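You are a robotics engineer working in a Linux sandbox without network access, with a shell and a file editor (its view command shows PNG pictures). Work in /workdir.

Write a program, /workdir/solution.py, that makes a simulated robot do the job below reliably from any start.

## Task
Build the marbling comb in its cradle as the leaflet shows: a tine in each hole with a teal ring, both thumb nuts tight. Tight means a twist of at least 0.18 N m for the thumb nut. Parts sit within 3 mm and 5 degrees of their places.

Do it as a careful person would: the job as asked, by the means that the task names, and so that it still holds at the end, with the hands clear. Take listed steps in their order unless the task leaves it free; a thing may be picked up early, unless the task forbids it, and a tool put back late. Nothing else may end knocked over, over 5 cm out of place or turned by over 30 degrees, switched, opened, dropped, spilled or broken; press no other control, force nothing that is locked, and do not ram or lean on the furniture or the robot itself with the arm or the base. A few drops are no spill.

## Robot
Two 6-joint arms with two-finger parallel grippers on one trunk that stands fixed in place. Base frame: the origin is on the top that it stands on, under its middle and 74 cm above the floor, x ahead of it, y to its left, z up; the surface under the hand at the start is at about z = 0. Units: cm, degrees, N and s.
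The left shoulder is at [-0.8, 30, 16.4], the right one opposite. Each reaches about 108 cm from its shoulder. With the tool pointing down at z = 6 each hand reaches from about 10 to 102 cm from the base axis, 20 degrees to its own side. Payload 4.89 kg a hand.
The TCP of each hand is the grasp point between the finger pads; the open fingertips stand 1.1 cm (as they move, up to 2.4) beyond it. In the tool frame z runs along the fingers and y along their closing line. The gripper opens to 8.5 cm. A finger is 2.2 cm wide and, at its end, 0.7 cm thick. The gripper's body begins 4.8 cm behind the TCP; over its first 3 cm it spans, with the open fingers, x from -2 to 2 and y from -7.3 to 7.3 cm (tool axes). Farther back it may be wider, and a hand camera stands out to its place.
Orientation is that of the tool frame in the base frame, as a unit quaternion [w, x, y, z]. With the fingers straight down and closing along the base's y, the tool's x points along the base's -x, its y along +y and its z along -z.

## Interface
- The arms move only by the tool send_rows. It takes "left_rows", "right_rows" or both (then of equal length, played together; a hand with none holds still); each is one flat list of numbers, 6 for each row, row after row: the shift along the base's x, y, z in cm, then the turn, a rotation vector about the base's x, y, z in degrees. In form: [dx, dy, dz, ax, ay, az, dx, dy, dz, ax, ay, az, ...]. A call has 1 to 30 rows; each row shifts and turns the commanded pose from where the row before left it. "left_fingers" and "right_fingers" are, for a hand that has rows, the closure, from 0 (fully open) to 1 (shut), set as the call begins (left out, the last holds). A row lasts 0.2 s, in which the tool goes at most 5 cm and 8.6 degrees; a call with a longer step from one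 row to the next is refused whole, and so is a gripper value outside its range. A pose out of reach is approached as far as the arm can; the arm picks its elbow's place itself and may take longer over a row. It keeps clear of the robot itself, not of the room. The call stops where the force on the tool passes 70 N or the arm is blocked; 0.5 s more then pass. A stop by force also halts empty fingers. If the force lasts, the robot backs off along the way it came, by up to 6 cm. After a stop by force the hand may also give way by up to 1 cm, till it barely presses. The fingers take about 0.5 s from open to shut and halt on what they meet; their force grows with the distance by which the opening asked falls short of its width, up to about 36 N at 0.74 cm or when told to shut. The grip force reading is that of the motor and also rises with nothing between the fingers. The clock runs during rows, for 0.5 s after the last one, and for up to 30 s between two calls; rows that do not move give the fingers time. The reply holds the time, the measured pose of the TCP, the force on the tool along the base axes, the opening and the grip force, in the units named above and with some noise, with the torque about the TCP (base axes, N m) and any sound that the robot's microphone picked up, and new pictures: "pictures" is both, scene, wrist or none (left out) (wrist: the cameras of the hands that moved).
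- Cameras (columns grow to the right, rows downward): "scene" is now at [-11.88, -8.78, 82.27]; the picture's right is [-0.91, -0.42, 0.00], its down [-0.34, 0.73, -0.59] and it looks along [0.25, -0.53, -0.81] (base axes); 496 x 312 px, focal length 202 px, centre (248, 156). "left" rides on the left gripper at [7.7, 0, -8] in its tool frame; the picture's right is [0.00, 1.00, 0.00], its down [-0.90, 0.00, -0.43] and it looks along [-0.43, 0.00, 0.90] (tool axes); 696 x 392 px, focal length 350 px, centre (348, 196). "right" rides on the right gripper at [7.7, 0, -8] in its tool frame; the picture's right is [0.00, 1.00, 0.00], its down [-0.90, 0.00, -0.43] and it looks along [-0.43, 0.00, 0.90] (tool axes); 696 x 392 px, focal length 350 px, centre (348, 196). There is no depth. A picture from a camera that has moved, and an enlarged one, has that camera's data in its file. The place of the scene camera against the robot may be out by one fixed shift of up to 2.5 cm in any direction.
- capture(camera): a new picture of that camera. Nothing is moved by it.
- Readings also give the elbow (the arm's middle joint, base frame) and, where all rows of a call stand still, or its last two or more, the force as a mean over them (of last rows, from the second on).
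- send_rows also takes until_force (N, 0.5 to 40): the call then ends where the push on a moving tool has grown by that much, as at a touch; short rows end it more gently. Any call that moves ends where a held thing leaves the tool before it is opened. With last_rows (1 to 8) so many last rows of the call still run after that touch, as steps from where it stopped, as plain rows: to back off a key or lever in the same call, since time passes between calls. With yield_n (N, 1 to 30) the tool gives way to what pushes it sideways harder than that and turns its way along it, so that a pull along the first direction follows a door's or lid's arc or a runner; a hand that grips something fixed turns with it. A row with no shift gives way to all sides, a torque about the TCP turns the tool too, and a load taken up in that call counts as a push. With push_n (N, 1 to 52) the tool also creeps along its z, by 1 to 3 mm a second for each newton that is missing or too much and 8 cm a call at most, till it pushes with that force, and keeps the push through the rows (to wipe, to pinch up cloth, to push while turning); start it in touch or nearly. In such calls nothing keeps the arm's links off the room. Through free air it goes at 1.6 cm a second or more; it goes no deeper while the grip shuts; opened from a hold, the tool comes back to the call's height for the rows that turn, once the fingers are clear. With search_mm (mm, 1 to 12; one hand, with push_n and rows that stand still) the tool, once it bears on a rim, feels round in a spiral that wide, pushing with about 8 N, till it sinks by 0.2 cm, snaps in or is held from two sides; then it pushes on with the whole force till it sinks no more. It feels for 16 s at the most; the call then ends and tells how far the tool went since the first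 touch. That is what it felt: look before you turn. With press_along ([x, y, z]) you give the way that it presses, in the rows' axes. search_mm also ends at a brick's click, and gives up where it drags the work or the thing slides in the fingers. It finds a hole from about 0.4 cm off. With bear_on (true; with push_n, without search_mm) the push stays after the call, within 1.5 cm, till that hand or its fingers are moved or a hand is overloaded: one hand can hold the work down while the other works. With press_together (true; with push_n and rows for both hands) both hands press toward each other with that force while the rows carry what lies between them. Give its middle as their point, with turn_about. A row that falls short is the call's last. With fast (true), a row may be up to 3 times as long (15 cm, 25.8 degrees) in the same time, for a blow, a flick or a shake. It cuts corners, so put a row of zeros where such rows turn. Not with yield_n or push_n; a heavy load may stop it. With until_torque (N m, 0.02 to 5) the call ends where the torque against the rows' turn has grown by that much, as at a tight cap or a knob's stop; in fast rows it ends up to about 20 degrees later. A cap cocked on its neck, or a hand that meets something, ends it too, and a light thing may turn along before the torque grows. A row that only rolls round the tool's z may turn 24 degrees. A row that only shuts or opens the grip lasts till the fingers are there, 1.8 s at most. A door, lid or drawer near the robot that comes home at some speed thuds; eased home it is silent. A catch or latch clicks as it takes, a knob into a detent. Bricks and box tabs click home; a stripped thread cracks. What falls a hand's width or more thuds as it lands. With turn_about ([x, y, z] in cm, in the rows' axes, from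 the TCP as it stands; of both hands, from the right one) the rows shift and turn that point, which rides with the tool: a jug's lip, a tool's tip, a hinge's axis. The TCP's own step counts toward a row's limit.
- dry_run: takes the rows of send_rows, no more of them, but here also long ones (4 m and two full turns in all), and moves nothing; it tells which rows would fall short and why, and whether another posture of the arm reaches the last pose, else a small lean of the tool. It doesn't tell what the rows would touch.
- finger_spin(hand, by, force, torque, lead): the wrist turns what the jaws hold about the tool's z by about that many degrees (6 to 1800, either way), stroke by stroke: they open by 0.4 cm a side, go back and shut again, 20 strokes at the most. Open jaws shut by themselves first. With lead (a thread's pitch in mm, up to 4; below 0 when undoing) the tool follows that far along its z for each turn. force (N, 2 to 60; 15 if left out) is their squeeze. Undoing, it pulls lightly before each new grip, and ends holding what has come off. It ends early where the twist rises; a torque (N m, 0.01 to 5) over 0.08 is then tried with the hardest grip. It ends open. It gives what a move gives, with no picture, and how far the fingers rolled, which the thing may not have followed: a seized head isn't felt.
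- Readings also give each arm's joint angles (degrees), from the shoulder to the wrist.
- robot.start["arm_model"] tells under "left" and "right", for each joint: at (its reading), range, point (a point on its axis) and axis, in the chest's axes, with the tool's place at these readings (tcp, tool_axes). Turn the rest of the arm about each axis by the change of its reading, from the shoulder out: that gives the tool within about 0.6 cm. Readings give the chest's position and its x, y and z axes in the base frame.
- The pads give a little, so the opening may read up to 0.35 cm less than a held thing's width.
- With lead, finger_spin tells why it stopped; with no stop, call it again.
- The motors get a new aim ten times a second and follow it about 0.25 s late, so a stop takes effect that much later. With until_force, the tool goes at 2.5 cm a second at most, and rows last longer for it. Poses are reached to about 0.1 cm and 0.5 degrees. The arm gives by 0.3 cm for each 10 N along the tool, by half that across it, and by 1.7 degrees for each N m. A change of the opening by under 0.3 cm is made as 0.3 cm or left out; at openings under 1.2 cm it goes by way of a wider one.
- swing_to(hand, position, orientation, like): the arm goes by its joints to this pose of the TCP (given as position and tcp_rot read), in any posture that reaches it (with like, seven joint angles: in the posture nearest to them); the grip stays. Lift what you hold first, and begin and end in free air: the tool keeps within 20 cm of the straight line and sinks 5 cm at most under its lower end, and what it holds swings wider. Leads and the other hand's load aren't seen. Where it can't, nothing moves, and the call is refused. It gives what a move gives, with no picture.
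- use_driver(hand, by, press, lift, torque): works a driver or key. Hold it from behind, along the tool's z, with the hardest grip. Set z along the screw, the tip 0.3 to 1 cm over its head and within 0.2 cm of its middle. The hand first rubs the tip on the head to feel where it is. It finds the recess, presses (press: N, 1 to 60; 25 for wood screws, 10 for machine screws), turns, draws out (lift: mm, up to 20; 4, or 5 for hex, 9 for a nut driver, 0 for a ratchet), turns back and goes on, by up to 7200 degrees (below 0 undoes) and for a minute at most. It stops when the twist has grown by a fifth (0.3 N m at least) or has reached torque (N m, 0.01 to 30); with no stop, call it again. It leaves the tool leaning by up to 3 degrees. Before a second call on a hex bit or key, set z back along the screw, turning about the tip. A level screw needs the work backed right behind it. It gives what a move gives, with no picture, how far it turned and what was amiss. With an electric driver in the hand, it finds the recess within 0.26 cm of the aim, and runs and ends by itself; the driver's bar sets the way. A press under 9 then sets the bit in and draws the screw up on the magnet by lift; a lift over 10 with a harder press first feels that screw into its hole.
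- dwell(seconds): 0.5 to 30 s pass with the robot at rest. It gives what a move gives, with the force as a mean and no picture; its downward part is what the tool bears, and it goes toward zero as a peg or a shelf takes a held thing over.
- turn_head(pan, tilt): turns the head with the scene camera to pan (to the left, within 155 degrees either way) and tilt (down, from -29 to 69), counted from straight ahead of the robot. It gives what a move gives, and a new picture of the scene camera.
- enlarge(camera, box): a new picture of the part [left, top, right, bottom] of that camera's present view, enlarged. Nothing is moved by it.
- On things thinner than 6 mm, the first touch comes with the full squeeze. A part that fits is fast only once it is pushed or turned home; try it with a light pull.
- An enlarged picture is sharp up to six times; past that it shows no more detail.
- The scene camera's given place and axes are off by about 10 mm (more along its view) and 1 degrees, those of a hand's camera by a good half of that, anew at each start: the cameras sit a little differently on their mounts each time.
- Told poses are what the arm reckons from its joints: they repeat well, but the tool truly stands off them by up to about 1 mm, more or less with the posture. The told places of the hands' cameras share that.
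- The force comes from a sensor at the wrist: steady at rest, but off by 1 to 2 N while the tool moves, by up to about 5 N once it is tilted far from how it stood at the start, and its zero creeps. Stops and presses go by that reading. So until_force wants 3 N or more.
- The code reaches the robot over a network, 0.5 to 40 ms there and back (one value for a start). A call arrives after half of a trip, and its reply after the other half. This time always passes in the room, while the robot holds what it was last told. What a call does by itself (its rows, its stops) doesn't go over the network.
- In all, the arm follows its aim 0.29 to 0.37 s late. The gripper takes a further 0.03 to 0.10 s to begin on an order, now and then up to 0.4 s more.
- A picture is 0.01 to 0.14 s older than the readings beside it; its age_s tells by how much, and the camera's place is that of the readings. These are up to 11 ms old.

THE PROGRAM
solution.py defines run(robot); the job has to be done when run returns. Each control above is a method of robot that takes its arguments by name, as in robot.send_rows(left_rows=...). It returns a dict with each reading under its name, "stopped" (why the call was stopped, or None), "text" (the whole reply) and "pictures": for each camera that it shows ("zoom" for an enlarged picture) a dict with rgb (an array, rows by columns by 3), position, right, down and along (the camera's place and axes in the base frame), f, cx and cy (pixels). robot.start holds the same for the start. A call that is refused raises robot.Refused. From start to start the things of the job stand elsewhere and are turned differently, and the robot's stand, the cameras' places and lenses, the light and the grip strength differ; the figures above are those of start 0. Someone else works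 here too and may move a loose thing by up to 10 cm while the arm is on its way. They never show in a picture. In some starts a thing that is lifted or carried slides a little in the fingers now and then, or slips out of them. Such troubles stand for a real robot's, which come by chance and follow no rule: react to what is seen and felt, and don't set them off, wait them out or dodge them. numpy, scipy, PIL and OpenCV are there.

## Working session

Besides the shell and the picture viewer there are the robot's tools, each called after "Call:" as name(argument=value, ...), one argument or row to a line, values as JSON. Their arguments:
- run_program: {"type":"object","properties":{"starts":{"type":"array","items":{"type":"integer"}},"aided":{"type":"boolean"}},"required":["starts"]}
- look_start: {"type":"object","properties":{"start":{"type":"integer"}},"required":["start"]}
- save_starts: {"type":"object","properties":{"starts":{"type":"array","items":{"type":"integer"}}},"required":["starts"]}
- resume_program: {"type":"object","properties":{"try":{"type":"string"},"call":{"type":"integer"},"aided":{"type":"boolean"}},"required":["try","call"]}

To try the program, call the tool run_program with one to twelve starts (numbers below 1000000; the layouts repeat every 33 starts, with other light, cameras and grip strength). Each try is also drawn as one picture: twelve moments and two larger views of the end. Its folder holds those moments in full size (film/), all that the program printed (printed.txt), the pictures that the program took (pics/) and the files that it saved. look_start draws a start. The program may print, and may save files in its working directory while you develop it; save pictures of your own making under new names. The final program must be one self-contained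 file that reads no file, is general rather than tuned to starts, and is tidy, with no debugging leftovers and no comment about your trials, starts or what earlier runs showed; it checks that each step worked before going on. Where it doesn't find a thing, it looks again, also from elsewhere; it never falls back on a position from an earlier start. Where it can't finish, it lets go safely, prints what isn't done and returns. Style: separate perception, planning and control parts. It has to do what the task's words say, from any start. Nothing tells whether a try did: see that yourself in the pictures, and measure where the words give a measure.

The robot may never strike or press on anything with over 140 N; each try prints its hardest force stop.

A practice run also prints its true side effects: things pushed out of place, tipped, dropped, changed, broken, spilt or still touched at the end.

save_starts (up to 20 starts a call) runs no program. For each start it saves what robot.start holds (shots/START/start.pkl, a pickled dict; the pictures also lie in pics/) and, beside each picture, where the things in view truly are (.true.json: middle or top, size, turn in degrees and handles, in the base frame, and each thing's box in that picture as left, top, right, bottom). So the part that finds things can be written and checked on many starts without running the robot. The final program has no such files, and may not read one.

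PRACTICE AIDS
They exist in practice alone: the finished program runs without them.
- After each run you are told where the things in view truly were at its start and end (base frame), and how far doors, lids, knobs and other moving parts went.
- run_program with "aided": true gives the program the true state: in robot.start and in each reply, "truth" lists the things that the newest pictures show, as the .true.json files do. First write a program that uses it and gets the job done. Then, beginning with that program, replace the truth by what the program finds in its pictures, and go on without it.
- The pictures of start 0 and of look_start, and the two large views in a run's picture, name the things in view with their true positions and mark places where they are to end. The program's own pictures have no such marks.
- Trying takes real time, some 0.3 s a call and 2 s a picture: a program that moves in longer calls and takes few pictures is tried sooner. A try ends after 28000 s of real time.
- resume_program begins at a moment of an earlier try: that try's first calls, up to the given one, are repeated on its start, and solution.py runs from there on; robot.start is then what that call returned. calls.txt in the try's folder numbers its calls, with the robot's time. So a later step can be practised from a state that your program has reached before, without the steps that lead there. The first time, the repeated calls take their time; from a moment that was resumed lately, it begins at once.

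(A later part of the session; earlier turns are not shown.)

View /workdir/runs/002_start1/pics/000_scene.png

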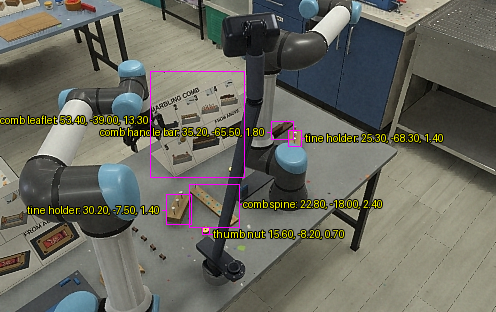

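View /workdir/runs/002_start1/pics/000_right.png

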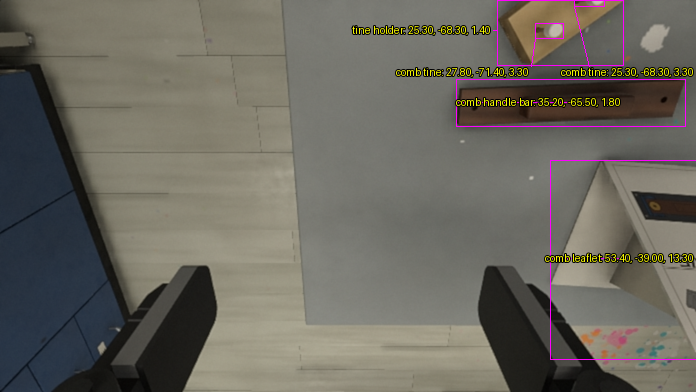

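```bash
cd /workdir; cat > survey.py <<'E'
import pickle, json, sys, numpy as np, glob, os
for n in sorted(int(os.path.basename(p)) for p in glob.glob('shots/*')):
    s=pickle.load(open(f'shots/{n}/start.pkl','rb'))
    print('==',n,'L',s['left_position'],'R',s['right_position'],'head',s.get('head pan, tilt'),'chest',s['chest position'])
    for k,p in s['pictures'].items():
        print('   cam',k,np.round(p['position'],1),np.round(p['along'],2),p['f'],p['rgb'].shape)
    t=json.load(open(f'shots/{n}/pics/000_scene.true.json'))
    for th in t['things']:
        print('   ',th['name'],th['centre'],th['size'],th['yaw'],th['tilt'], {k:v for k,v in th.items() if k not in('name','centre','size','yaw','tilt','box','foot_top_z')})
E
python3 survey.py
```

```text
== 0 L [56.08, -1.74, 33.13] R [36.35, -49.7, 29.33] head [-64.8, 53.8] chest [0.02, 0.0, 16.42]
   cam scene [-11.9  -8.8  82.3] [ 0.25 -0.53 -0.81] 202.1 (312, 496, 3)
   cam right [ 28.6 -49.5  37.3] [ 0.43 -0.   -0.9 ] 350.5 (392, 696, 3)
   cam left [48.3 -1.7 41.2] [ 0.43 -0.   -0.9 ] 350.5 (392, 696, 3)
    comb spine [26.2, -26.3, 2.4] [24.0, 4.0, 4.8] 168.0 0 {}
    comb tine [33.4, -75.9, 3.3] [1.2, 1.2, 5.8] -83.0 1 {}
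    comb tine [33.9, -79.9, 3.3] [1.2, 1.2, 5.8] -83.0 1 {}
    comb handle bar [21.6, -65.6, 1.8] [24.0, 4.0, 3.6] -2.0 0 {}
    thumb nut [35.7, -46.0, 0.7] [2.6, 2.6, 1.4] -63.0 0 {}
    comb leaflet [55.9, -42.9, 13.3] [42.0, 19.3, 26.5] -84.0 0 {}
    tine holder [34.0, -79.9, 1.4] [11.6, 5.4, 2.8] -81.0 0 {}
== 1 L [38.53, -4.5, 30.46] R [34.98, -89.93, 33.39] head None chest [0.0, -0.01, 16.4]
   cam scene [-62.3  50.4 122.8] [ 0.52 -0.53 -0.67] 428.6 (312, 496, 3)
   cam right [ 27.1 -89.9  41.3] [ 0.43 -0.   -0.9 ] 350.5 (392, 696, 3)
   cam left [30.8 -4.5 38.5] [ 0.43 -0.   -0.9 ] 350.5 (392, 696, 3)
    comb spine [22.8, -18.0, 2.4] [24.0, 4.0, 4.8] 179.0 0 {}
    comb tine [30.2, -7.5, 3.3] [1.2, 1.2, 5.8] -57.0 1 {}
    comb tine [32.3, -10.9, 3.3] [1.2, 1.2, 5.8] -57.0 1 {}
    comb tine [25.3, -68.3, 3.3] [1.2, 1.2, 5.8] -54.0 1 {}
    comb tine [27.8, -71.4, 3.3] [1.2, 1.2, 5.8] -54.0 0 {}
    comb handle bar [35.2, -65.5, 1.8] [24.0, 4.0, 3.6] 92.0 0 {}
    thumb nut [15.6, -8.2, 0.7] [2.6, 2.6, 1.4] -101.0 0 {}
    thumb nut [31.7, -36.4, 0.7] [2.6, 2.6, 1.4] -18.0 0 {}
    tine holder [30.2, -7.5, 1.4] [11.6, 5.4, 2.8] -59.0 0 {}
    walnut bow tie [34.0, 9.5, 0.7] [2.0, 1.2, 1.4] 8.0 0 {}
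    walnut bow tie [28.5, 9.5, 0.7] [2.0, 1.2, 1.4] 3.0 0 {}
    tine holder [25.3, -68.3, 1.4] [11.6, 5.4, 2.8] -52.0 0 {}
    short frame bar [23.0, 19.1, 0.9] [12.4, 4.4, 1.8] -3.0 0 {}
    comb leaflet [53.4, -39.0, 13.3] [42.0, 19.3, 26.5] -94.0 0 {}
== 2 L [38.64, -3.69, 33.65] R [35.07, -88.81, 28.58] head None chest [0.0, 0.0, 16.4]
   cam scene [-24.3  15.2 117.6] [ 0.37 -0.39 -0.85] 428.6 (312, 496, 3)
   cam right [ 27.3 -88.7  36.5] [ 0.43  0.   -0.9 ] 350.5 (392, 696, 3)
   cam left [30.9 -3.7 41.7] [ 0.43 -0.   -0.9 ] 350.5 (392, 696, 3)
    comb spine [27.7, -20.9, 2.4] [24.0, 4.0, 4.8] -19.0 0 {}
    comb tine [29.5, -1.1, 3.3] [1.2, 1.2, 5.8] -126.0 1 {}
    comb tine [30.4, -71.4, 3.3] [1.2, 1.2, 5.8] -76.0 1 {}
    comb tine [31.5, -75.3, 3.3] [1.2, 1.2, 5.8] -76.0 1 {}
    comb tine [32.7, -79.1, 3.3] [1.2, 1.2, 5.8] -76.0 0 {}
    comb handle bar [17.2, -59.6, 1.8] [24.0, 4.0, 3.6] -24.0 0 {}
    thumb nut [49.1, -12.3, 0.7] [2.6, 2.6, 1.4] 134.0 0 {}
    thumb nut [35.8, -54.7, 0.7] [2.6, 2.6, 1.4] -70.0 0 {}
    tine holder [31.6, -75.3, 1.4] [11.6, 5.4, 2.8] -74.0 0 {}
    tine holder [27.0, -4.2, 1.4] [11.6, 5.4, 2.8] -128.0 0 {}
    walnut bow tie [34.0, 9.5, 0.7] [2.0, 1.2, 1.4] 8.0 0 {}
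    walnut bow tie [28.5, 9.5, 0.7] [2.0, 1.2, 1.4] 3.0 0 {}
    walnut bow tie [23.0, 9.5, 0.7] [2.0, 1.2, 1.4] -6.0 0 {}
    walnut bow tie [17.5, 9.5, 0.7] [2.0, 1.2, 1.4] 4.0 0 {}
    short frame bar [23.0, 19.1, 0.9] [12.4, 4.4, 1.8] -3.0 0 {}
== 3 L [56.01, -3.27, 30.99] R [35.07, -88.75, 33.04] head None chest [0.01, -0.0, 16.41]
   cam scene [-11.   20.   76.1] [ 0.44 -0.6  -0.66] 369.2 (312, 496, 3)
   cam right [ 27.4 -88.7  41. ] [ 0.43 -0.   -0.9 ] 350.5 (392, 696, 3)
   cam left [48.3 -3.2 39.1] [ 0.43 -0.   -0.9 ] 350.5 (392, 696, 3)
    comb spine [33.5, -31.0, 2.4] [24.0, 4.0, 4.8] 91.0 0 {}
    comb tine [22.0, -10.9, 3.3] [1.2, 1.2, 5.8] -80.0 1 {}
    comb tine [22.6, -14.9, 3.3] [1.2, 1.2, 5.8] -80.0 1 {}
    comb tine [23.1, -18.8, 3.3] [1.2, 1.2, 5.8] -80.0 1 {}
    comb tine [25.3, -74.4, 3.3] [1.2, 1.2, 5.8] -124.0 1 {}
    comb handle bar [15.0, -60.6, 1.8] [24.0, 4.0, 3.6] -37.0 0 {}
    thumb nut [35.8, -2.3, 0.7] [2.6, 2.6, 1.4] 101.0 0 {}
    thumb nut [41.5, -79.7, 0.7] [2.6, 2.6, 1.4] -145.0 0 {}
    tine holder [23.1, -77.8, 1.4] [11.6, 5.4, 2.8] -122.0 0 {}
    walnut bow tie [34.0, 9.5, 0.7] [2.0, 1.2, 1.4] 8.0 0 {}
== 4 L [46.76, -8.22, 31.8] R [35.09, -88.9, 32.79] head None chest [-0.0, -0.01, 16.4]
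   cam scene [-16.7  11.6  83.4] [ 0.49 -0.44 -0.75] 398.0 (312, 496, 3)
   cam right [ 27.4 -89.1  40.7] [ 0.43  0.   -0.9 ] 350.5 (392, 696, 3)
   cam left [39.1 -8.3 39.9] [ 0.43  0.   -0.9 ] 350.5 (392, 696, 3)
    comb spine [27.0, -16.1, 2.4] [24.0, 4.0, 4.8] 14.0 0 {}
    comb tine [21.1, 1.7, 3.3] [1.2, 1.2, 5.8] -84.0 1 {}
    comb tine [21.4, -2.3, 3.3] [1.2, 1.2, 5.8] -84.0 1 {}
    comb tine [21.7, -6.3, 3.3] [1.2, 1.2, 5.8] -84.0 1 {}
    comb tine [20.5, -62.8, 3.3] [1.2, 1.2, 5.8] -67.0 1 {}
    comb handle bar [53.1, -68.4, 1.8] [24.0, 4.0, 3.6] -123.0 0 {}
    thumb nut [31.5, -1.7, 0.7] [2.6, 2.6, 1.4] -112.0 0 {}
    thumb nut [31.0, -53.9, 0.7] [2.6, 2.6, 1.4] 147.0 0 {}
    comb leaflet [53.2, -27.2, 13.3] [42.0, 19.3, 26.5] -96.0 0 {}
    tine holder [21.4, -2.3, 1.4] [11.6, 5.4, 2.8] -86.0 0 {}
    walnut bow tie [34.0, 14.5, 0.7] [2.0, 1.2, 1.4] 8.0 0 {}
    tine holder [22.2, -66.4, 1.4] [11.6, 5.4, 2.8] -65.0 0 {}
    walnut bow tie [28.5, 14.5, 0.7] [2.0, 1.2, 1.4] 3.0 0 {}
== 5 L [38.37, -6.07, 31.21] R [20.79, -91.23, 29.19] head None chest [-0.0, -0.01, 16.39]
   cam scene [-67.5  65.6  99.5] [ 0.55 -0.66 -0.51] 428.6 (312, 496, 3)
   cam right [ 13.2 -91.2  37.1] [ 0.43  0.   -0.9 ] 350.5 (392, 696, 3)
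   cam left [30.7 -6.  39.3] [ 0.43  0.   -0.9 ] 350.5 (392, 696, 3)
    comb spine [26.4, -23.3, 2.4] [24.0, 4.0, 4.8] -10.0 0 {}
    comb tine [34.9, -69.3, 3.3] [1.2, 1.2, 5.8] -111.0 1 {}
    comb tine [33.5, -73.1, 3.3] [1.2, 1.2, 5.8] -111.0 1 {}
    comb tine [32.2, -76.9, 3.3] [1.2, 1.2, 5.8] -111.0 0 {}
    comb handle bar [35.3, -41.3, 1.8] [24.0, 4.0, 3.6] -87.0 0 {}
    thumb nut [33.3, -6.4, 0.7] [2.6, 2.6, 1.4] -69.0 0 {}
    thumb nut [29.3, -57.0, 0.7] [2.6, 2.6, 1.4] 161.0 0 {}
    tine holder [23.9, -9.7, 1.4] [11.6, 5.4, 2.8] -101.0 0 {}
    walnut bow tie [34.0, 9.5, 0.7] [2.0, 1.2, 1.4] 8.0 0 {}
    tine holder [33.5, -73.1, 1.4] [11.6, 5.4, 2.8] -109.0 0 {}
    walnut bow tie [28.5, 9.5, 0.7] [2.0, 1.2, 1.4] 3.0 0 {}
    walnut bow tie [17.5, 9.5, 0.7] [2.0, 1.2, 1.4] 4.0 0 {}
    short frame bar [23.0, 19.1, 0.9] [12.4, 4.4, 1.8] -3.0 0 {}
== 6 L [56.02, -2.58, 33.48] R [40.46, -43.91, 26.57] head None chest [0.02, 0.01, 16.38]
   cam scene [ -7.9 -28.1 107.1] [ 0.27 -0.1  -0.96] 388.4 (312, 496, 3)
   cam right [ 32.7 -44.   34.5] [ 0.43  0.   -0.9 ] 350.5 (392, 696, 3)
   cam left [48.3 -2.6 41.6] [ 0.43  0.   -0.9 ] 350.5 (392, 696, 3)
    comb spine [14.9, -19.6, 2.4] [24.0, 4.0, 4.8] -173.0 0 {}
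    comb handle bar [37.7, -46.3, 1.8] [24.0, 4.0, 3.6] 97.0 0 {}
    thumb nut [39.6, -28.3, 0.7] [2.6, 2.6, 1.4] 120.0 0 {}
    thumb nut [27.5, -76.3, 0.7] [2.6, 2.6, 1.4] -172.0 0 {}
    comb leaflet [54.5, -36.8, 13.3] [42.0, 19.3, 26.5] -93.0 0 {}
    walnut bow tie [34.0, 9.5, 0.7] [2.0, 1.2, 1.4] 8.0 0 {}
    walnut bow tie [28.5, 9.5, 0.7] [2.0, 1.2, 1.4] 3.0 0 {}
== 7 L [47.18, -5.11, 29.02] R [20.79, -91.67, 34.93] head [-36.6, 59.8] chest [-0.0, -0.0, 16.41]
   cam scene [-9.  -5.2 81.3] [ 0.4  -0.3  -0.86] 201.2 (312, 496, 3)
   cam right [ 13.  -91.7  42.9] [ 0.43  0.   -0.9 ] 350.5 (392, 696, 3)
   cam left [39.5 -5.2 37.1] [ 0.43  0.   -0.9 ] 350.5 (392, 696, 3)
    comb spine [33.2, -44.5, 2.4] [24.0, 4.0, 4.8] 111.0 0 {}
    comb tine [30.7, -63.1, 3.3] [1.2, 1.2, 5.8] -105.0 1 {}
    comb tine [29.8, -67.0, 3.3] [1.2, 1.2, 5.8] -105.0 1 {}
    comb tine [29.0, -70.9, 3.3] [1.2, 1.2, 5.8] -105.0 0 {}
    comb handle bar [12.7, -70.7, 1.8] [24.0, 4.0, 3.6] 128.0 0 {}
    thumb nut [37.6, -23.2, 0.7] [2.6, 2.6, 1.4] 93.0 0 {}
    thumb nut [41.2, -68.5, 0.7] [2.6, 2.6, 1.4] -62.0 0 {}
    tine holder [33.5, -8.7, 1.4] [11.6, 5.4, 2.8] -82.0 0 {}
    comb leaflet [54.1, -27.6, 13.3] [42.0, 19.3, 26.5] -89.0 0 {}
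    tine holder [29.8, -67.0, 1.4] [11.6, 5.4, 2.8] -103.0 0 {}
== 8 L [46.55, -9.27, 26.67] R [20.67, -91.88, 30.84] head [-36.2, 60.6] chest [0.01, -0.01, 16.41]
   cam scene [-9.1 -5.1 81.2] [ 0.4  -0.29 -0.87] 189.9 (312, 496, 3)
   cam right [ 12.9 -91.7  38.8] [ 0.43  0.   -0.9 ] 350.5 (392, 696, 3)
   cam left [38.8 -9.2 34.8] [ 0.43  0.   -0.9 ] 350.5 (392, 696, 3)
    comb spine [24.7, -19.4, 2.4] [24.0, 4.0, 4.8] 4.0 0 {}
    comb tine [30.6, -70.8, 3.3] [1.2, 1.2, 5.8] -120.0 1 {}
    comb tine [28.6, -74.3, 3.3] [1.2, 1.2, 5.8] -120.0 1 {}
    comb tine [26.8, -77.8, 3.3] [1.2, 1.2, 5.8] -120.0 0 {}
    comb handle bar [28.8, -62.0, 1.8] [24.0, 4.0, 3.6] 2.0 0 {}
    thumb nut [40.2, -69.9, 0.7] [2.6, 2.6, 1.4] -9.0 0 {}
    tine holder [30.1, -6.0, 1.4] [11.6, 5.4, 2.8] -77.0 0 {}
    comb leaflet [52.4, -34.4, 13.3] [42.0, 19.3, 26.5] -91.0 0 {}
    tine holder [28.7, -74.3, 1.4] [11.6, 5.4, 2.8] -118.0 0 {}
    short frame bar [23.0, 19.1, 0.9] [12.4, 4.4, 1.8] -3.0 0 {}
== 9 L [47.34, -3.24, 28.26] R [35.07, -89.05, 31.7] head None chest [-0.02, 0.01, 16.41]
   cam scene [-29.  -95.9  82.7] [ 0.52  0.47 -0.72] 366.9 (312, 496, 3)
   cam right [ 27.4 -89.2  39.6] [ 0.43 -0.   -0.9 ] 350.5 (392, 696, 3)
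   cam left [39.7 -3.3 36.4] [ 0.43 -0.   -0.9 ] 350.5 (392, 696, 3)
    comb spine [14.1, -22.6, 2.4] [24.0, 4.0, 4.8] 30.0 0 {}
    comb tine [12.3, -73.2, 3.3] [1.2, 1.2, 5.8] -72.0 1 {}
    comb tine [13.5, -77.0, 3.3] [1.2, 1.2, 5.8] -72.0 1 {}
    comb tine [15.0, -80.8, 3.3] [1.2, 1.2, 5.8] -72.0 0 {}
    comb handle bar [27.0, -59.1, 1.8] [24.0, 4.0, 3.6] -148.0 0 {}
    thumb nut [30.4, -36.4, 0.7] [2.6, 2.6, 1.4] -126.0 0 {}
    thumb nut [22.0, -74.8, 0.7] [2.6, 2.6, 1.4] 68.0 0 {}
    tine holder [25.2, -5.8, 1.4] [11.6, 5.4, 2.8] -115.0 0 {}
    tine holder [13.6, -77.0, 1.4] [11.6, 5.4, 2.8] -70.0 0 {}
    walnut bow tie [17.5, 9.5, 0.7] [2.0, 1.2, 1.4] 4.0 0 {}
    short frame bar [23.0, 19.1, 0.9] [12.4, 4.4, 1.8] -3.0 0 {}
== 10 L [47.44, -1.65, 27.6] R [35.05, -89.2, 35.13] head None chest [0.0, 0.01, 16.41]
   cam scene [ -46.  -119.4   98.5] [ 0.53  0.55 -0.65] 428.6 (312, 496, 3)
   cam right [ 27.5 -89.1  43.1] [ 0.43  0.   -0.9 ] 350.5 (392, 696, 3)
   cam left [39.7 -1.6 35.6] [ 0.43  0.   -0.9 ] 350.5 (392, 696, 3)
    comb spine [33.3, -29.3, 2.4] [24.0, 4.0, 4.8] -60.0 0 {}
    comb tine [16.3, -70.1, 3.3] [1.2, 1.2, 5.8] -95.0 1 {}
    comb tine [15.9, -78.1, 3.3] [1.2, 1.2, 5.8] -95.0 0 {}
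    comb handle bar [30.0, -55.1, 1.8] [24.0, 4.0, 3.6] 72.0 0 {}
    thumb nut [27.1, 4.9, 0.7] [2.6, 2.6, 1.4] 30.0 0 {}
    thumb nut [41.3, -75.8, 0.7] [2.6, 2.6, 1.4] -120.0 0 {}
    tine holder [19.0, -6.7, 1.4] [11.6, 5.4, 2.8] -115.0 0 {}
    short frame bar [23.0, 19.1, 0.9] [12.4, 4.4, 1.8] -3.0 0 {}
    tine holder [16.1, -74.1, 1.4] [11.6, 5.4, 2.8] -93.0 0 {}
    comb leaflet [54.3, -40.4, 13.3] [42.0, 19.3, 26.5] -86.0 0 {}
== 11 L [38.36, -6.41, 30.4] R [35.05, -89.28, 29.52] head None chest [-0.01, 0.0, 16.41]
   cam scene [-52.1  42.2 134.9] [ 0.44 -0.5  -0.75] 428.6 (312, 496, 3)
   cam right [ 27.3 -89.4  37.5] [ 0.43 -0.   -0.9 ] 350.5 (392, 696, 3)
   cam left [30.7 -6.4 38.4] [ 0.43  0.   -0.9 ] 350.5 (392, 696, 3)
    comb spine [37.0, -17.5, 2.4] [24.0, 4.0, 4.8] -102.0 0 {}
    comb tine [26.4, -77.0, 3.3] [1.2, 1.2, 5.8] -69.0 0 {}
    comb handle bar [32.2, -49.3, 1.8] [24.0, 4.0, 3.6] 83.0 0 {}
    thumb nut [23.8, -18.5, 0.7] [2.6, 2.6, 1.4] -112.0 0 {}
    walnut bow tie [34.0, 9.5, 0.7] [2.0, 1.2, 1.4] 8.0 0 {}
    tine holder [24.8, -73.3, 1.4] [11.6, 5.4, 2.8] -67.0 0 {}
    walnut bow tie [28.5, 9.5, 0.7] [2.0, 1.2, 1.4] 3.0 0 {}
    tine holder [15.1, -16.5, 1.4] [11.6, 5.4, 2.8] -56.0 0 {}
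    comb leaflet [55.5, -36.6, 13.3] [42.0, 19.3, 26.5] -82.0 0 {}
    short frame bar [23.0, 19.1, 0.9] [12.4, 4.4, 1.8] -3.0 0 {}
== 12 L [47.38, -3.33, 28.42] R [36.09, -50.52, 32.47] head None chest [0.0, -0.03, 16.39]
   cam scene [-16.2 -10.  134.1] [ 0.28 -0.22 -0.94] 428.6 (312, 496, 3)
   cam right [ 28.4 -50.7  40.4] [ 0.43 -0.   -0.9 ] 350.5 (392, 696, 3)
   cam left [39.7 -3.4 36.5] [ 0.43 -0.   -0.9 ] 350.5 (392, 696, 3)
    comb spine [28.8, -20.8, 2.4] [24.0, 4.0, 4.8] 101.0 0 {}
    comb handle bar [36.5, -51.7, 1.8] [24.0, 4.0, 3.6] -94.0 0 {}
    thumb nut [37.8, -12.3, 0.7] [2.6, 2.6, 1.4] -57.0 0 {}
    thumb nut [25.2, -72.0, 0.7] [2.6, 2.6, 1.4] 162.0 0 {}
    comb leaflet [53.5, -43.8, 13.3] [42.0, 19.3, 26.5] -95.0 0 {}
    tine holder [15.8, -2.7, 1.4] [11.6, 5.4, 2.8] -110.0 0 {}
    short frame bar [23.0, 19.1, 0.9] [12.4, 4.4, 1.8] -3.0 0 {}
    tine holder [15.6, -73.2, 1.4] [11.6, 5.4, 2.8] -76.0 0 {}
== 13 L [38.64, -3.61, 33.06] R [34.99, -90.09, 33.95] head None chest [0.0, -0.0, 16.39]
   cam scene [ -12.9 -111.3   79.8] [ 0.33  0.63 -0.7 ] 397.4 (312, 496, 3)
   cam right [ 27.3 -89.9  41.8] [ 0.43 -0.   -0.9 ] 350.5 (392, 696, 3)
   cam left [30.9 -3.6 41.2] [ 0.43 -0.   -0.9 ] 350.5 (392, 696, 3)
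    comb spine [6.5, -23.7, 2.4] [24.0, 4.0, 4.8] -161.0 0 {}
    comb tine [13.0, -74.2, 3.3] [1.2, 1.2, 5.8] -58.0 1 {}
    comb tine [15.2, -77.6, 3.3] [1.2, 1.2, 5.8] -58.0 1 {}
    comb tine [17.5, -80.9, 3.3] [1.2, 1.2, 5.8] -58.0 0 {}
    comb handle bar [31.6, -54.8, 1.8] [24.0, 4.0, 3.6] 76.0 0 {}
    thumb nut [34.4, -33.3, 0.7] [2.6, 2.6, 1.4] -137.0 0 {}
    thumb nut [9.2, -53.3, 0.7] [2.6, 2.6, 1.4] 158.0 0 {}
    walnut bow tie [34.0, 9.5, 0.7] [2.0, 1.2, 1.4] 8.0 0 {}
    tine holder [22.8, -6.3, 1.4] [11.6, 5.4, 2.8] -101.0 0 {}
    walnut bow tie [28.5, 9.5, 0.7] [2.0, 1.2, 1.4] 3.0 0 {}
    tine holder [15.3, -77.6, 1.4] [11.6, 5.4, 2.8] -56.0 0 {}
    walnut bow tie [17.5, 9.5, 0.7] [2.0, 1.2, 1.4] 4.0 0 {}
    short frame bar [23.0, 19.1, 0.9] [12.4, 4.4, 1.8] -3.0 0 {}
== 14 L [46.67, -8.82, 35.48] R [40.28, -44.84, 31.68] head None chest [-0.02, -0.01, 16.4]
   cam scene [ -3.9 -52.  104. ] [ 0.34  0.07 -0.94] 354.1 (312, 496, 3)
   cam right [ 32.6 -44.7  39.6] [ 0.43 -0.   -0.9 ] 350.5 (392, 696, 3)
   cam left [39.  -8.8 43.6] [ 0.43 -0.   -0.9 ] 350.5 (392, 696, 3)
    comb spine [21.2, -26.1, 2.4] [24.0, 4.0, 4.8] -6.0 0 {}
    comb handle bar [33.1, -54.5, 1.8] [24.0, 4.0, 3.6] 87.0 0 {}
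    thumb nut [34.3, -13.0, 0.7] [2.6, 2.6, 1.4] -15.0 0 {}
    thumb nut [40.4, -71.8, 0.7] [2.6, 2.6, 1.4] -74.0 0 {}
    comb leaflet [52.5, -47.0, 13.3] [42.0, 19.3, 26.5] -90.0 0 {}
    walnut bow tie [34.0, 4.5, 0.7] [2.0, 1.2, 1.4] 8.0 0 {}
    walnut bow tie [28.5, 4.5, 0.7] [2.0, 1.2, 1.4] 3.0 0 {}
    walnut bow tie [23.0, 4.5, 0.7] [2.0, 1.2, 1.4] -6.0 0 {}
    tine holder [17.6, -11.3, 1.4] [11.6, 5.4, 2.8] -61.0 0 {}
== 15 L [47.14, -5.6, 26.64] R [20.8, -91.61, 36.79] head None chest [0.0, 0.02, 16.4]
   cam scene [-42.7  25.6  99. ] [ 0.56 -0.52 -0.65] 428.6 (312, 496, 3)
   cam right [ 13.  -91.6  44.7] [ 0.43 -0.   -0.9 ] 350.5 (392, 696, 3)
   cam left [39.4 -5.6 34.7] [ 0.43 -0.   -0.9 ] 350.5 (392, 696, 3)
    comb spine [30.7, -31.5, 2.4] [24.0, 4.0, 4.8] 90.0 0 {}
    comb tine [22.7, -5.1, 3.3] [1.2, 1.2, 5.8] -110.0 1 {}
    comb tine [21.2, -8.8, 3.3] [1.2, 1.2, 5.8] -110.0 1 {}
    comb tine [28.0, -64.8, 3.3] [1.2, 1.2, 5.8] -85.0 1 {}
    comb tine [28.4, -68.8, 3.3] [1.2, 1.2, 5.8] -85.0 1 {}
    comb tine [28.9, -72.8, 3.3] [1.2, 1.2, 5.8] -85.0 0 {}
    comb handle bar [22.5, -55.3, 1.8] [24.0, 4.0, 3.6] -170.0 0 {}
    thumb nut [30.0, -15.3, 0.7] [2.6, 2.6, 1.4] -131.0 0 {}
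    thumb nut [35.7, -63.7, 0.7] [2.6, 2.6, 1.4] -166.0 0 {}
    comb leaflet [54.9, -29.3, 13.3] [42.0, 19.3, 26.5] -81.0 0 {}
    walnut bow tie [34.0, 14.5, 0.7] [2.0, 1.2, 1.4] 8.0 0 {}
    tine holder [21.1, -8.8, 1.4] [11.6, 5.4, 2.8] -112.0 0 {}
    walnut bow tie [28.5, 14.5, 0.7] [2.0, 1.2, 1.4] 3.0 0 {}
    tine holder [28.5, -68.8, 1.4] [11.6, 5.4, 2.8] -83.0 0 {}
== 16 L [47.28, -4.44, 28.81] R [20.55, -92.87, 27.26] head None chest [0.01, -0.01, 16.4]
   cam scene [-26.9 -39.3 143.3] [ 0.34 -0.02 -0.94] 428.6 (312, 496, 3)
   cam right [ 12.7 -92.9  35.2] [ 0.43 -0.   -0.9 ] 350.5 (392, 696, 3)
   cam left [39.6 -4.5 36.9] [ 0.43 -0.   -0.9 ] 350.5 (392, 696, 3)
    comb spine [20.3, -20.5, 2.4] [24.0, 4.0, 4.8] 9.0 0 {}
    comb tine [13.3, -64.3, 3.3] [1.2, 1.2, 5.8] -94.0 1 {}
    comb tine [13.1, -68.3, 3.3] [1.2, 1.2, 5.8] -94.0 1 {}
    comb tine [13.0, -72.3, 3.3] [1.2, 1.2, 5.8] -94.0 0 {}
    comb handle bar [42.0, -81.6, 1.8] [24.0, 4.0, 3.6] 70.0 0 {}
    thumb nut [28.3, -61.2, 0.7] [2.6, 2.6, 1.4] -3.0 0 {}
    tine holder [29.2, -8.1, 1.4] [11.6, 5.4, 2.8] -58.0 0 {}
    tine holder [13.1, -68.3, 1.4] [11.6, 5.4, 2.8] -92.0 0 {}
    short frame bar [23.0, 19.1, 0.9] [12.4, 4.4, 1.8] -3.0 0 {}
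== 17 L [47.45, -0.94, 25.99] R [35.0, -89.46, 35.44] head None chest [-0.02, -0.0, 16.42]
   cam scene [  -6.2 -113.6   78.7] [ 0.3   0.67 -0.68] 356.8 (312, 496, 3)
   cam right [ 27.1 -89.5  43.4] [ 0.43  0.   -0.9 ] 350.5 (392, 696, 3)
   cam left [39.7 -1.  34.1] [ 0.43 -0.   -0.9 ] 350.5 (392, 696, 3)
    comb spine [33.3, -32.7, 2.4] [24.0, 4.0, 4.8] -114.0 0 {}
    comb tine [31.6, -68.2, 3.3] [1.2, 1.2, 5.8] -97.0 1 {}
    comb tine [31.1, -72.2, 3.3] [1.2, 1.2, 5.8] -97.0 1 {}
    comb tine [30.8, -76.2, 3.3] [1.2, 1.2, 5.8] -97.0 0 {}
    comb handle bar [4.5, -68.2, 1.8] [24.0, 4.0, 3.6] -65.0 0 {}
    thumb nut [46.9, -13.8, 0.7] [2.6, 2.6, 1.4] -130.0 0 {}
    thumb nut [27.1, -82.4, 0.7] [2.6, 2.6, 1.4] -120.0 0 {}
    tine holder [31.2, -72.2, 1.4] [11.6, 5.4, 2.8] -95.0 0 {}
    short frame bar [23.0, 19.1, 0.9] [12.4, 4.4, 1.8] -3.0 0 {}
    tine holder [13.5, -4.5, 1.4] [11.6, 5.4, 2.8] -129.0 0 {}
    comb leaflet [53.4, -40.6, 13.3] [42.0, 19.3, 26.5] -88.0 0 {}
    short frame bar [23.0, 27.1, 0.9] [12.4, 4.4, 1.8] 3.0 0 {}
== 18 L [47.2, -5.02, 27.8] R [36.32, -47.93, 35.06] head None chest [0.0, -0.0, 16.41]
   cam scene [ 2.7 -8.  99. ] [ 0.14 -0.27 -0.95] 304.1 (312, 496, 3)
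   cam right [ 28.5 -48.   43. ] [ 0.43 -0.   -0.9 ] 350.5 (392, 696, 3)
   cam left [39.5 -5.1 35.9] [ 0.43  0.   -0.9 ] 350.5 (392, 696, 3)
    comb spine [13.7, -20.2, 2.4] [24.0, 4.0, 4.8] 16.0 0 {}
    comb tine [27.1, -77.1, 3.3] [1.2, 1.2, 5.8] -75.0 0 {}
    comb handle bar [25.9, -60.3, 1.8] [24.0, 4.0, 3.6] 13.0 0 {}
    thumb nut [30.3, -41.1, 0.7] [2.6, 2.6, 1.4] 55.0 0 {}
    thumb nut [17.1, -75.3, 0.7] [2.6, 2.6, 1.4] -138.0 0 {}
    comb leaflet [56.2, -45.3, 13.3] [42.0, 19.3, 26.5] -94.0 0 {}
    walnut bow tie [34.0, 9.5, 0.7] [2.0, 1.2, 1.4] 8.0 0 {}
    walnut bow tie [28.5, 9.5, 0.7] [2.0, 1.2, 1.4] 3.0 0 {}
    tine holder [18.8, -6.4, 1.4] [11.6, 5.4, 2.8] -88.0 0 {}
    short frame bar [23.0, 19.1, 0.9] [12.4, 4.4, 1.8] -3.0 0 {}
    tine holder [25.9, -73.3, 1.4] [11.6, 5.4, 2.8] -73.0 0 {}
== 19 L [47.49, -1.14, 27.91] R [20.77, -91.2, 31.9] head [-52.1, 52.3] chest [-0.01, 0.01, 16.39]
   cam scene [-9.9 -7.8 82.6] [ 0.38 -0.48 -0.79] 203.5 (312, 496, 3)
   cam right [ 13.2 -91.3  39.8] [ 0.43  0.   -0.9 ] 350.5 (392, 696, 3)
   cam left [39.9 -1.1 36. ] [ 0.43 -0.   -0.9 ] 350.5 (392, 696, 3)
    comb spine [13.9, -27.6, 2.4] [24.0, 4.0, 4.8] 2.0 0 {}
    comb tine [36.5, -77.6, 3.3] [1.2, 1.2, 5.8] -127.0 1 {}
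    comb tine [34.3, -80.9, 3.3] [1.2, 1.2, 5.8] -127.0 0 {}
    comb handle bar [39.8, -94.3, 1.8] [24.0, 4.0, 3.6] 17.0 0 {}
    thumb nut [37.7, -27.0, 0.7] [2.6, 2.6, 1.4] 131.0 0 {}
    thumb nut [34.8, -46.1, 0.7] [2.6, 2.6, 1.4] 33.0 0 {}
    tine holder [36.6, -77.7, 1.4] [11.6, 5.4, 2.8] -125.0 0 {}
    short frame bar [23.0, 14.1, 0.9] [12.4, 4.4, 1.8] -3.0 0 {}
    comb leaflet [52.0, -37.2, 13.3] [42.0, 19.3, 26.5] -92.0 0 {}
    short frame bar [23.0, 22.1, 0.9] [12.4, 4.4, 1.8] 3.0 0 {}
    tine holder [15.4, -14.2, 1.4] [11.6, 5.4, 2.8] -83.0 0 {}
```

Call:
save_starts(
  starts=[20,21,22,23,24,25,26,27,28,29,30,31,32],
)

```text
shots/20: start.pkl, pics/000_scene.true.json, pics/000_right.true.json, pics/000_left.true.json
shots/21: start.pkl, pics/000_scene.true.json, pics/000_right.true.json, pics/000_left.true.json
shots/22: start.pkl, pics/000_scene.true.json, pics/000_right.true.json, pics/000_left.true.json
shots/23: start.pkl, pics/000_scene.true.json, pics/000_right.true.json, pics/000_left.true.json
shots/24: start.pkl, pics/000_scene.true.json, pics/000_right.true.json, pics/000_left.true.json
shots/25: start.pkl, pics/000_scene.true.json, pics/000_right.true.json, pics/000_left.true.json
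shots/26: start.pkl, pics/000_scene.true.json, pics/000_right.true.json, pics/000_left.true.json
shots/27: start.pkl, pics/000_scene.true.json, pics/000_right.true.json, pics/000_left.true.json
shots/28: start.pkl, pics/000_scene.true.json, pics/000_right.true.json, pics/000_left.true.json
shots/29: start.pkl, pics/000_scene.true.json, pics/000_right.true.json, pics/000_left.true.json
shots/30: start.pkl, pics/000_scene.true.json, pics/000_right.true.json, pics/000_left.true.json
shots/31: start.pkl, pics/000_scene.true.json, pics/000_right.true.json, pics/000_left.true.json
shots/32: start.pkl, pics/000_scene.true.json, pics/000_right.true.json, pics/000_left.true.json
```

```bash
cd /workdir; python3 survey.py | sed -n '/== 20/,$p' | grep -v "cam left\|cam right\|walnut\|comb tine"; cat > sheet.py <<'E'
import pickle, numpy as np, cv2, sys
for k,rng in enumerate([range(0,12),range(12,24),range(24,33)]):
    ims=[]
    for n in rng:
        s=pickle.load(open(f'shots/{n}/start.pkl','rb'))
        im=s['pictures']['scene']['rgb'].copy()
        cv2.putText(im,str(n),(5,20),0,0.7,(255,255,0),2)
        ims.append(im)
    while len(ims)%3: ims.append(np.zeros_like(ims[0]))
    sh=np.vstack([np.hstack(ims[i:i+3]) for i in range(0,len(ims),3)])
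    cv2.imwrite(f'/workdir/pics/sheet{k}.png',sh[...,::-1])
E
python3 sheet.py
```

```text
== 20 L [47.43, -2.11, 26.41] R [35.03, -89.2, 32.37] head None chest [-0.0, 0.0, 16.41]
   cam scene [-32.2  31.4 109.1] [ 0.42 -0.56 -0.71] 428.6 (312, 496, 3)
    comb spine [32.4, -43.6, 2.4] [24.0, 4.0, 4.8] -102.0 0 {}
    comb handle bar [22.3, -67.4, 1.8] [24.0, 4.0, 3.6] 179.0 0 {}
    thumb nut [34.9, -23.5, 0.7] [2.6, 2.6, 1.4] -92.0 0 {}
    thumb nut [37.9, -63.6, 0.7] [2.6, 2.6, 1.4] -23.0 0 {}
    tine holder [23.5, -15.0, 1.4] [11.6, 5.4, 2.8] -57.0 0 {}
    tine holder [16.2, -78.9, 1.4] [11.6, 5.4, 2.8] -112.0 0 {}
    comb leaflet [50.0, -35.6, 13.3] [42.0, 19.3, 26.5] -90.0 0 {}
== 21 L [55.92, -5.27, 31.08] R [34.83, -90.36, 30.83] head None chest [-0.0, -0.01, 16.39]
   cam scene [-41.9  30.3  99. ] [ 0.5  -0.48 -0.72] 428.6 (312, 496, 3)
    comb spine [23.5, -18.3, 2.4] [24.0, 4.0, 4.8] 179.0 0 {}
    comb handle bar [14.6, -60.2, 1.8] [24.0, 4.0, 3.6] -13.0 0 {}
    thumb nut [15.5, 2.1, 0.7] [2.6, 2.6, 1.4] 29.0 0 {}
    thumb nut [21.1, -81.8, 0.7] [2.6, 2.6, 1.4] 64.0 0 {}
    tine holder [32.5, -74.8, 1.4] [11.6, 5.4, 2.8] -110.0 0 {}
    comb leaflet [48.0, -36.0, 13.3] [42.0, 19.3, 26.5] -87.0 0 {}
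    tine holder [26.3, -6.6, 1.4] [11.6, 5.4, 2.8] -88.0 0 {}
== 22 L [47.08, -5.92, 28.4] R [35.02, -89.28, 30.53] head None chest [0.01, 0.01, 16.4]
   cam scene [-1.8  3.  92.9] [ 0.25 -0.39 -0.89] 390.5 (312, 496, 3)
    comb spine [33.7, -33.3, 2.4] [24.0, 4.0, 4.8] -59.0 0 {}
    comb handle bar [35.1, -75.0, 1.8] [24.0, 4.0, 3.6] 69.0 0 {}
    thumb nut [12.6, -9.2, 0.7] [2.6, 2.6, 1.4] 84.0 0 {}
    tine holder [32.5, -7.8, 1.4] [11.6, 5.4, 2.8] -129.0 0 {}
    comb leaflet [56.4, -37.8, 13.3] [42.0, 19.3, 26.5] -90.0 0 {}
    tine holder [16.8, -69.5, 1.4] [11.6, 5.4, 2.8] -83.0 0 {}
== 23 L [35.19, 52.29, 34.88] R [38.81, 1.69, 36.58] head None chest [-0.01, -0.02, 16.4]
   cam scene [-138.2    6.4  156. ] [ 0.74  0.08 -0.67] 428.6 (312, 496, 3)
    comb spine [32.2, 29.8, 2.4] [24.0, 4.0, 4.8] -39.0 0 {}
    comb handle bar [20.6, 9.8, 1.8] [24.0, 4.0, 3.6] 16.0 0 {}
    thumb nut [55.8, 34.9, 0.7] [2.6, 2.6, 1.4] -155.0 0 {}
    comb leaflet [40.9, 0.4, 13.3] [42.0, 19.3, 26.5] -130.0 0 {}
    tine holder [37.6, 44.4, 1.4] [11.6, 5.4, 2.8] -123.0 0 {}
    short frame bar [58.1, 60.9, 0.9] [12.4, 4.4, 1.8] -48.0 0 {}
== 24 L [56.1, -0.2, 30.67] R [34.93, -90.08, 28.17] head None chest [-0.01, -0.0, 16.4]
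   cam scene [ -47.2 -173.   109.8] [ 0.39  0.73 -0.56] 428.6 (312, 496, 3)
    comb handle bar [17.9, -63.8, 1.8] [24.0, 4.0, 3.6] 2.0 0 {}
    tine holder [15.8, -78.2, 1.4] [11.6, 5.4, 2.8] -111.0 0 {}
== 25 L [56.12, -0.28, 31.64] R [35.08, -88.91, 35.99] head None chest [-0.01, 0.0, 16.39]
   cam scene [-76.   69.5 101.5] [ 0.56 -0.66 -0.5 ] 428.6 (312, 496, 3)
    comb spine [23.9, -16.0, 2.4] [24.0, 4.0, 4.8] -7.0 0 {}
    comb handle bar [20.5, -61.6, 1.8] [24.0, 4.0, 3.6] 19.0 0 {}
    thumb nut [36.4, -48.8, 0.7] [2.6, 2.6, 1.4] 112.0 0 {}
    comb leaflet [53.4, -28.8, 13.3] [42.0, 19.3, 26.5] -94.0 0 {}
    tine holder [18.0, -76.6, 1.4] [11.6, 5.4, 2.8] -56.0 0 {}
== 26 L [55.89, -3.79, 30.8] R [35.04, -89.11, 29.85] head None chest [-0.0, -0.01, 16.4]
   cam scene [-51.1  57.1 132.5] [ 0.46 -0.57 -0.68] 428.6 (312, 496, 3)
    comb spine [27.1, -25.9, 2.4] [24.0, 4.0, 4.8] -89.0 0 {}
    comb handle bar [45.8, -74.5, 1.8] [24.0, 4.0, 3.6] 72.0 0 {}
    thumb nut [30.9, -67.9, 0.7] [2.6, 2.6, 1.4] 140.0 0 {}
    tine holder [20.8, -77.4, 1.4] [11.6, 5.4, 2.8] -90.0 0 {}
    comb leaflet [50.0, -31.1, 13.3] [42.0, 19.3, 26.5] -82.0 0 {}
== 27 L [38.43, -5.71, 28.86] R [35.09, -89.59, 28.29] head None chest [-0.0, 0.0, 16.4]
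   cam scene [ -67.9 -121.1   69.6] [ 0.7   0.59 -0.41] 428.6 (312, 496, 3)
    comb spine [32.5, -39.0, 2.4] [24.0, 4.0, 4.8] 88.0 0 {}
    comb handle bar [29.5, -63.2, 1.8] [24.0, 4.0, 3.6] -7.0 0 {}
    thumb nut [38.1, -7.3, 0.7] [2.6, 2.6, 1.4] 101.0 0 {}
    thumb nut [39.8, -40.0, 0.7] [2.6, 2.6, 1.4] -64.0 0 {}
    tine holder [32.1, -78.3, 1.4] [11.6, 5.4, 2.8] -64.0 0 {}
    tine holder [17.7, -7.2, 1.4] [11.6, 5.4, 2.8] -130.0 0 {}
    short frame bar [23.0, 19.1, 0.9] [12.4, 4.4, 1.8] -3.0 0 {}
== 28 L [38.47, -5.47, 33.19] R [20.78, -91.16, 33.29] head [-33.4, 60.5] chest [0.01, -0.02, 16.39]
   cam scene [-8.8 -4.7 81.2] [ 0.41 -0.27 -0.87] 227.0 (312, 496, 3)
    comb spine [31.3, -38.9, 2.4] [24.0, 4.0, 4.8] -90.0 0 {}
    comb handle bar [47.8, -68.5, 1.8] [24.0, 4.0, 3.6] -58.0 0 {}
    thumb nut [10.3, -22.9, 0.7] [2.6, 2.6, 1.4] 129.0 0 {}
    thumb nut [29.9, -57.3, 0.7] [2.6, 2.6, 1.4] 35.0 0 {}
    tine holder [25.7, -9.1, 1.4] [11.6, 5.4, 2.8] -100.0 0 {}
    tine holder [20.7, -75.2, 1.4] [11.6, 5.4, 2.8] -72.0 0 {}
    comb leaflet [47.0, -30.0, 13.3] [42.0, 19.3, 26.5] -93.0 0 {}
    short frame bar [23.0, 19.1, 0.9] [12.4, 4.4, 1.8] -3.0 0 {}
== 29 L [46.89, -7.15, 26.77] R [13.47, -78.28, 33.13] head None chest [0.01, 0.01, 16.4]
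   cam scene [-20.9  36.1 109.2] [ 0.34 -0.49 -0.8 ] 428.6 (312, 496, 3)
    comb spine [14.5, -20.5, 2.4] [24.0, 4.0, 4.8] -176.0 0 {}
    comb handle bar [33.1, -67.5, 1.8] [24.0, 4.0, 3.6] 82.0 0 {}
    thumb nut [35.2, -33.2, 0.7] [2.6, 2.6, 1.4] -167.0 0 {}
    thumb nut [32.1, -40.6, 0.7] [2.6, 2.6, 1.4] 33.0 0 {}
    tine holder [16.4, -63.6, 1.4] [11.6, 5.4, 2.8] -79.0 0 {}
    tine holder [16.7, -2.7, 1.4] [11.6, 5.4, 2.8] -68.0 0 {}
== 30 L [47.45, -1.17, 29.55] R [34.98, -89.9, 35.51] head [-48.7, 65.9] chest [-0.0, 0.01, 16.39]
   cam scene [-11.   -5.7  80.4] [ 0.27 -0.31 -0.91] 216.1 (312, 496, 3)
    comb spine [28.7, -21.6, 2.4] [24.0, 4.0, 4.8] -22.0 0 {}
    comb handle bar [29.8, -56.3, 1.8] [24.0, 4.0, 3.6] -117.0 0 {}
    thumb nut [40.2, -7.2, 0.7] [2.6, 2.6, 1.4] -149.0 0 {}
    thumb nut [8.2, -65.5, 0.7] [2.6, 2.6, 1.4] -54.0 0 {}
    tine holder [26.2, -6.6, 1.4] [11.6, 5.4, 2.8] -58.0 0 {}
    tine holder [29.2, -76.2, 1.4] [11.6, 5.4, 2.8] -110.0 0 {}
    short frame bar [23.0, 19.1, 0.9] [12.4, 4.4, 1.8] -3.0 0 {}
== 31 L [38.56, -4.8, 36.72] R [30.98, -78.22, 26.45] head [-40.1, 55.5] chest [0.0, 0.01, 16.39]
   cam scene [-8.8 -6.1 82. ] [ 0.43 -0.36 -0.82] 204.4 (312, 496, 3)
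    comb spine [32.5, -33.6, 2.4] [24.0, 4.0, 4.8] -104.0 0 {}
    comb handle bar [30.1, -86.6, 1.8] [24.0, 4.0, 3.6] -104.0 0 {}
    thumb nut [14.8, -5.7, 0.7] [2.6, 2.6, 1.4] 19.0 0 {}
    thumb nut [26.0, -56.1, 0.7] [2.6, 2.6, 1.4] 82.0 0 {}
    tine holder [12.8, -71.6, 1.4] [11.6, 5.4, 2.8] -121.0 0 {}
    comb leaflet [52.7, -48.5, 13.3] [42.0, 19.3, 26.5] -81.0 0 {}
    short frame bar [23.0, 14.1, 0.9] [12.4, 4.4, 1.8] -3.0 0 {}
== 32 L [38.45, -5.7, 35.61] R [20.75, -91.43, 26.56] head None chest [-0.01, 0.01, 16.38]
   cam scene [-22.3 -54.1 139.8] [ 0.31  0.15 -0.94] 428.6 (312, 496, 3)
    comb spine [25.7, -18.6, 2.4] [24.0, 4.0, 4.8] 26.0 0 {}
    comb handle bar [36.9, -74.8, 1.8] [24.0, 4.0, 3.6] -108.0 0 {}
    thumb nut [29.1, -37.3, 0.7] [2.6, 2.6, 1.4] -31.0 0 {}
    thumb nut [36.9, -48.7, 0.7] [2.6, 2.6, 1.4] 93.0 0 {}
    tine holder [18.0, -65.1, 1.4] [11.6, 5.4, 2.8] -61.0 0 {}
    tine holder [20.9, -3.0, 1.4] [11.6, 5.4, 2.8] -59.0 0 {}
    comb leaflet [53.2, -34.7, 13.3] [42.0, 19.3, 26.5] -88.0 0 {}
```

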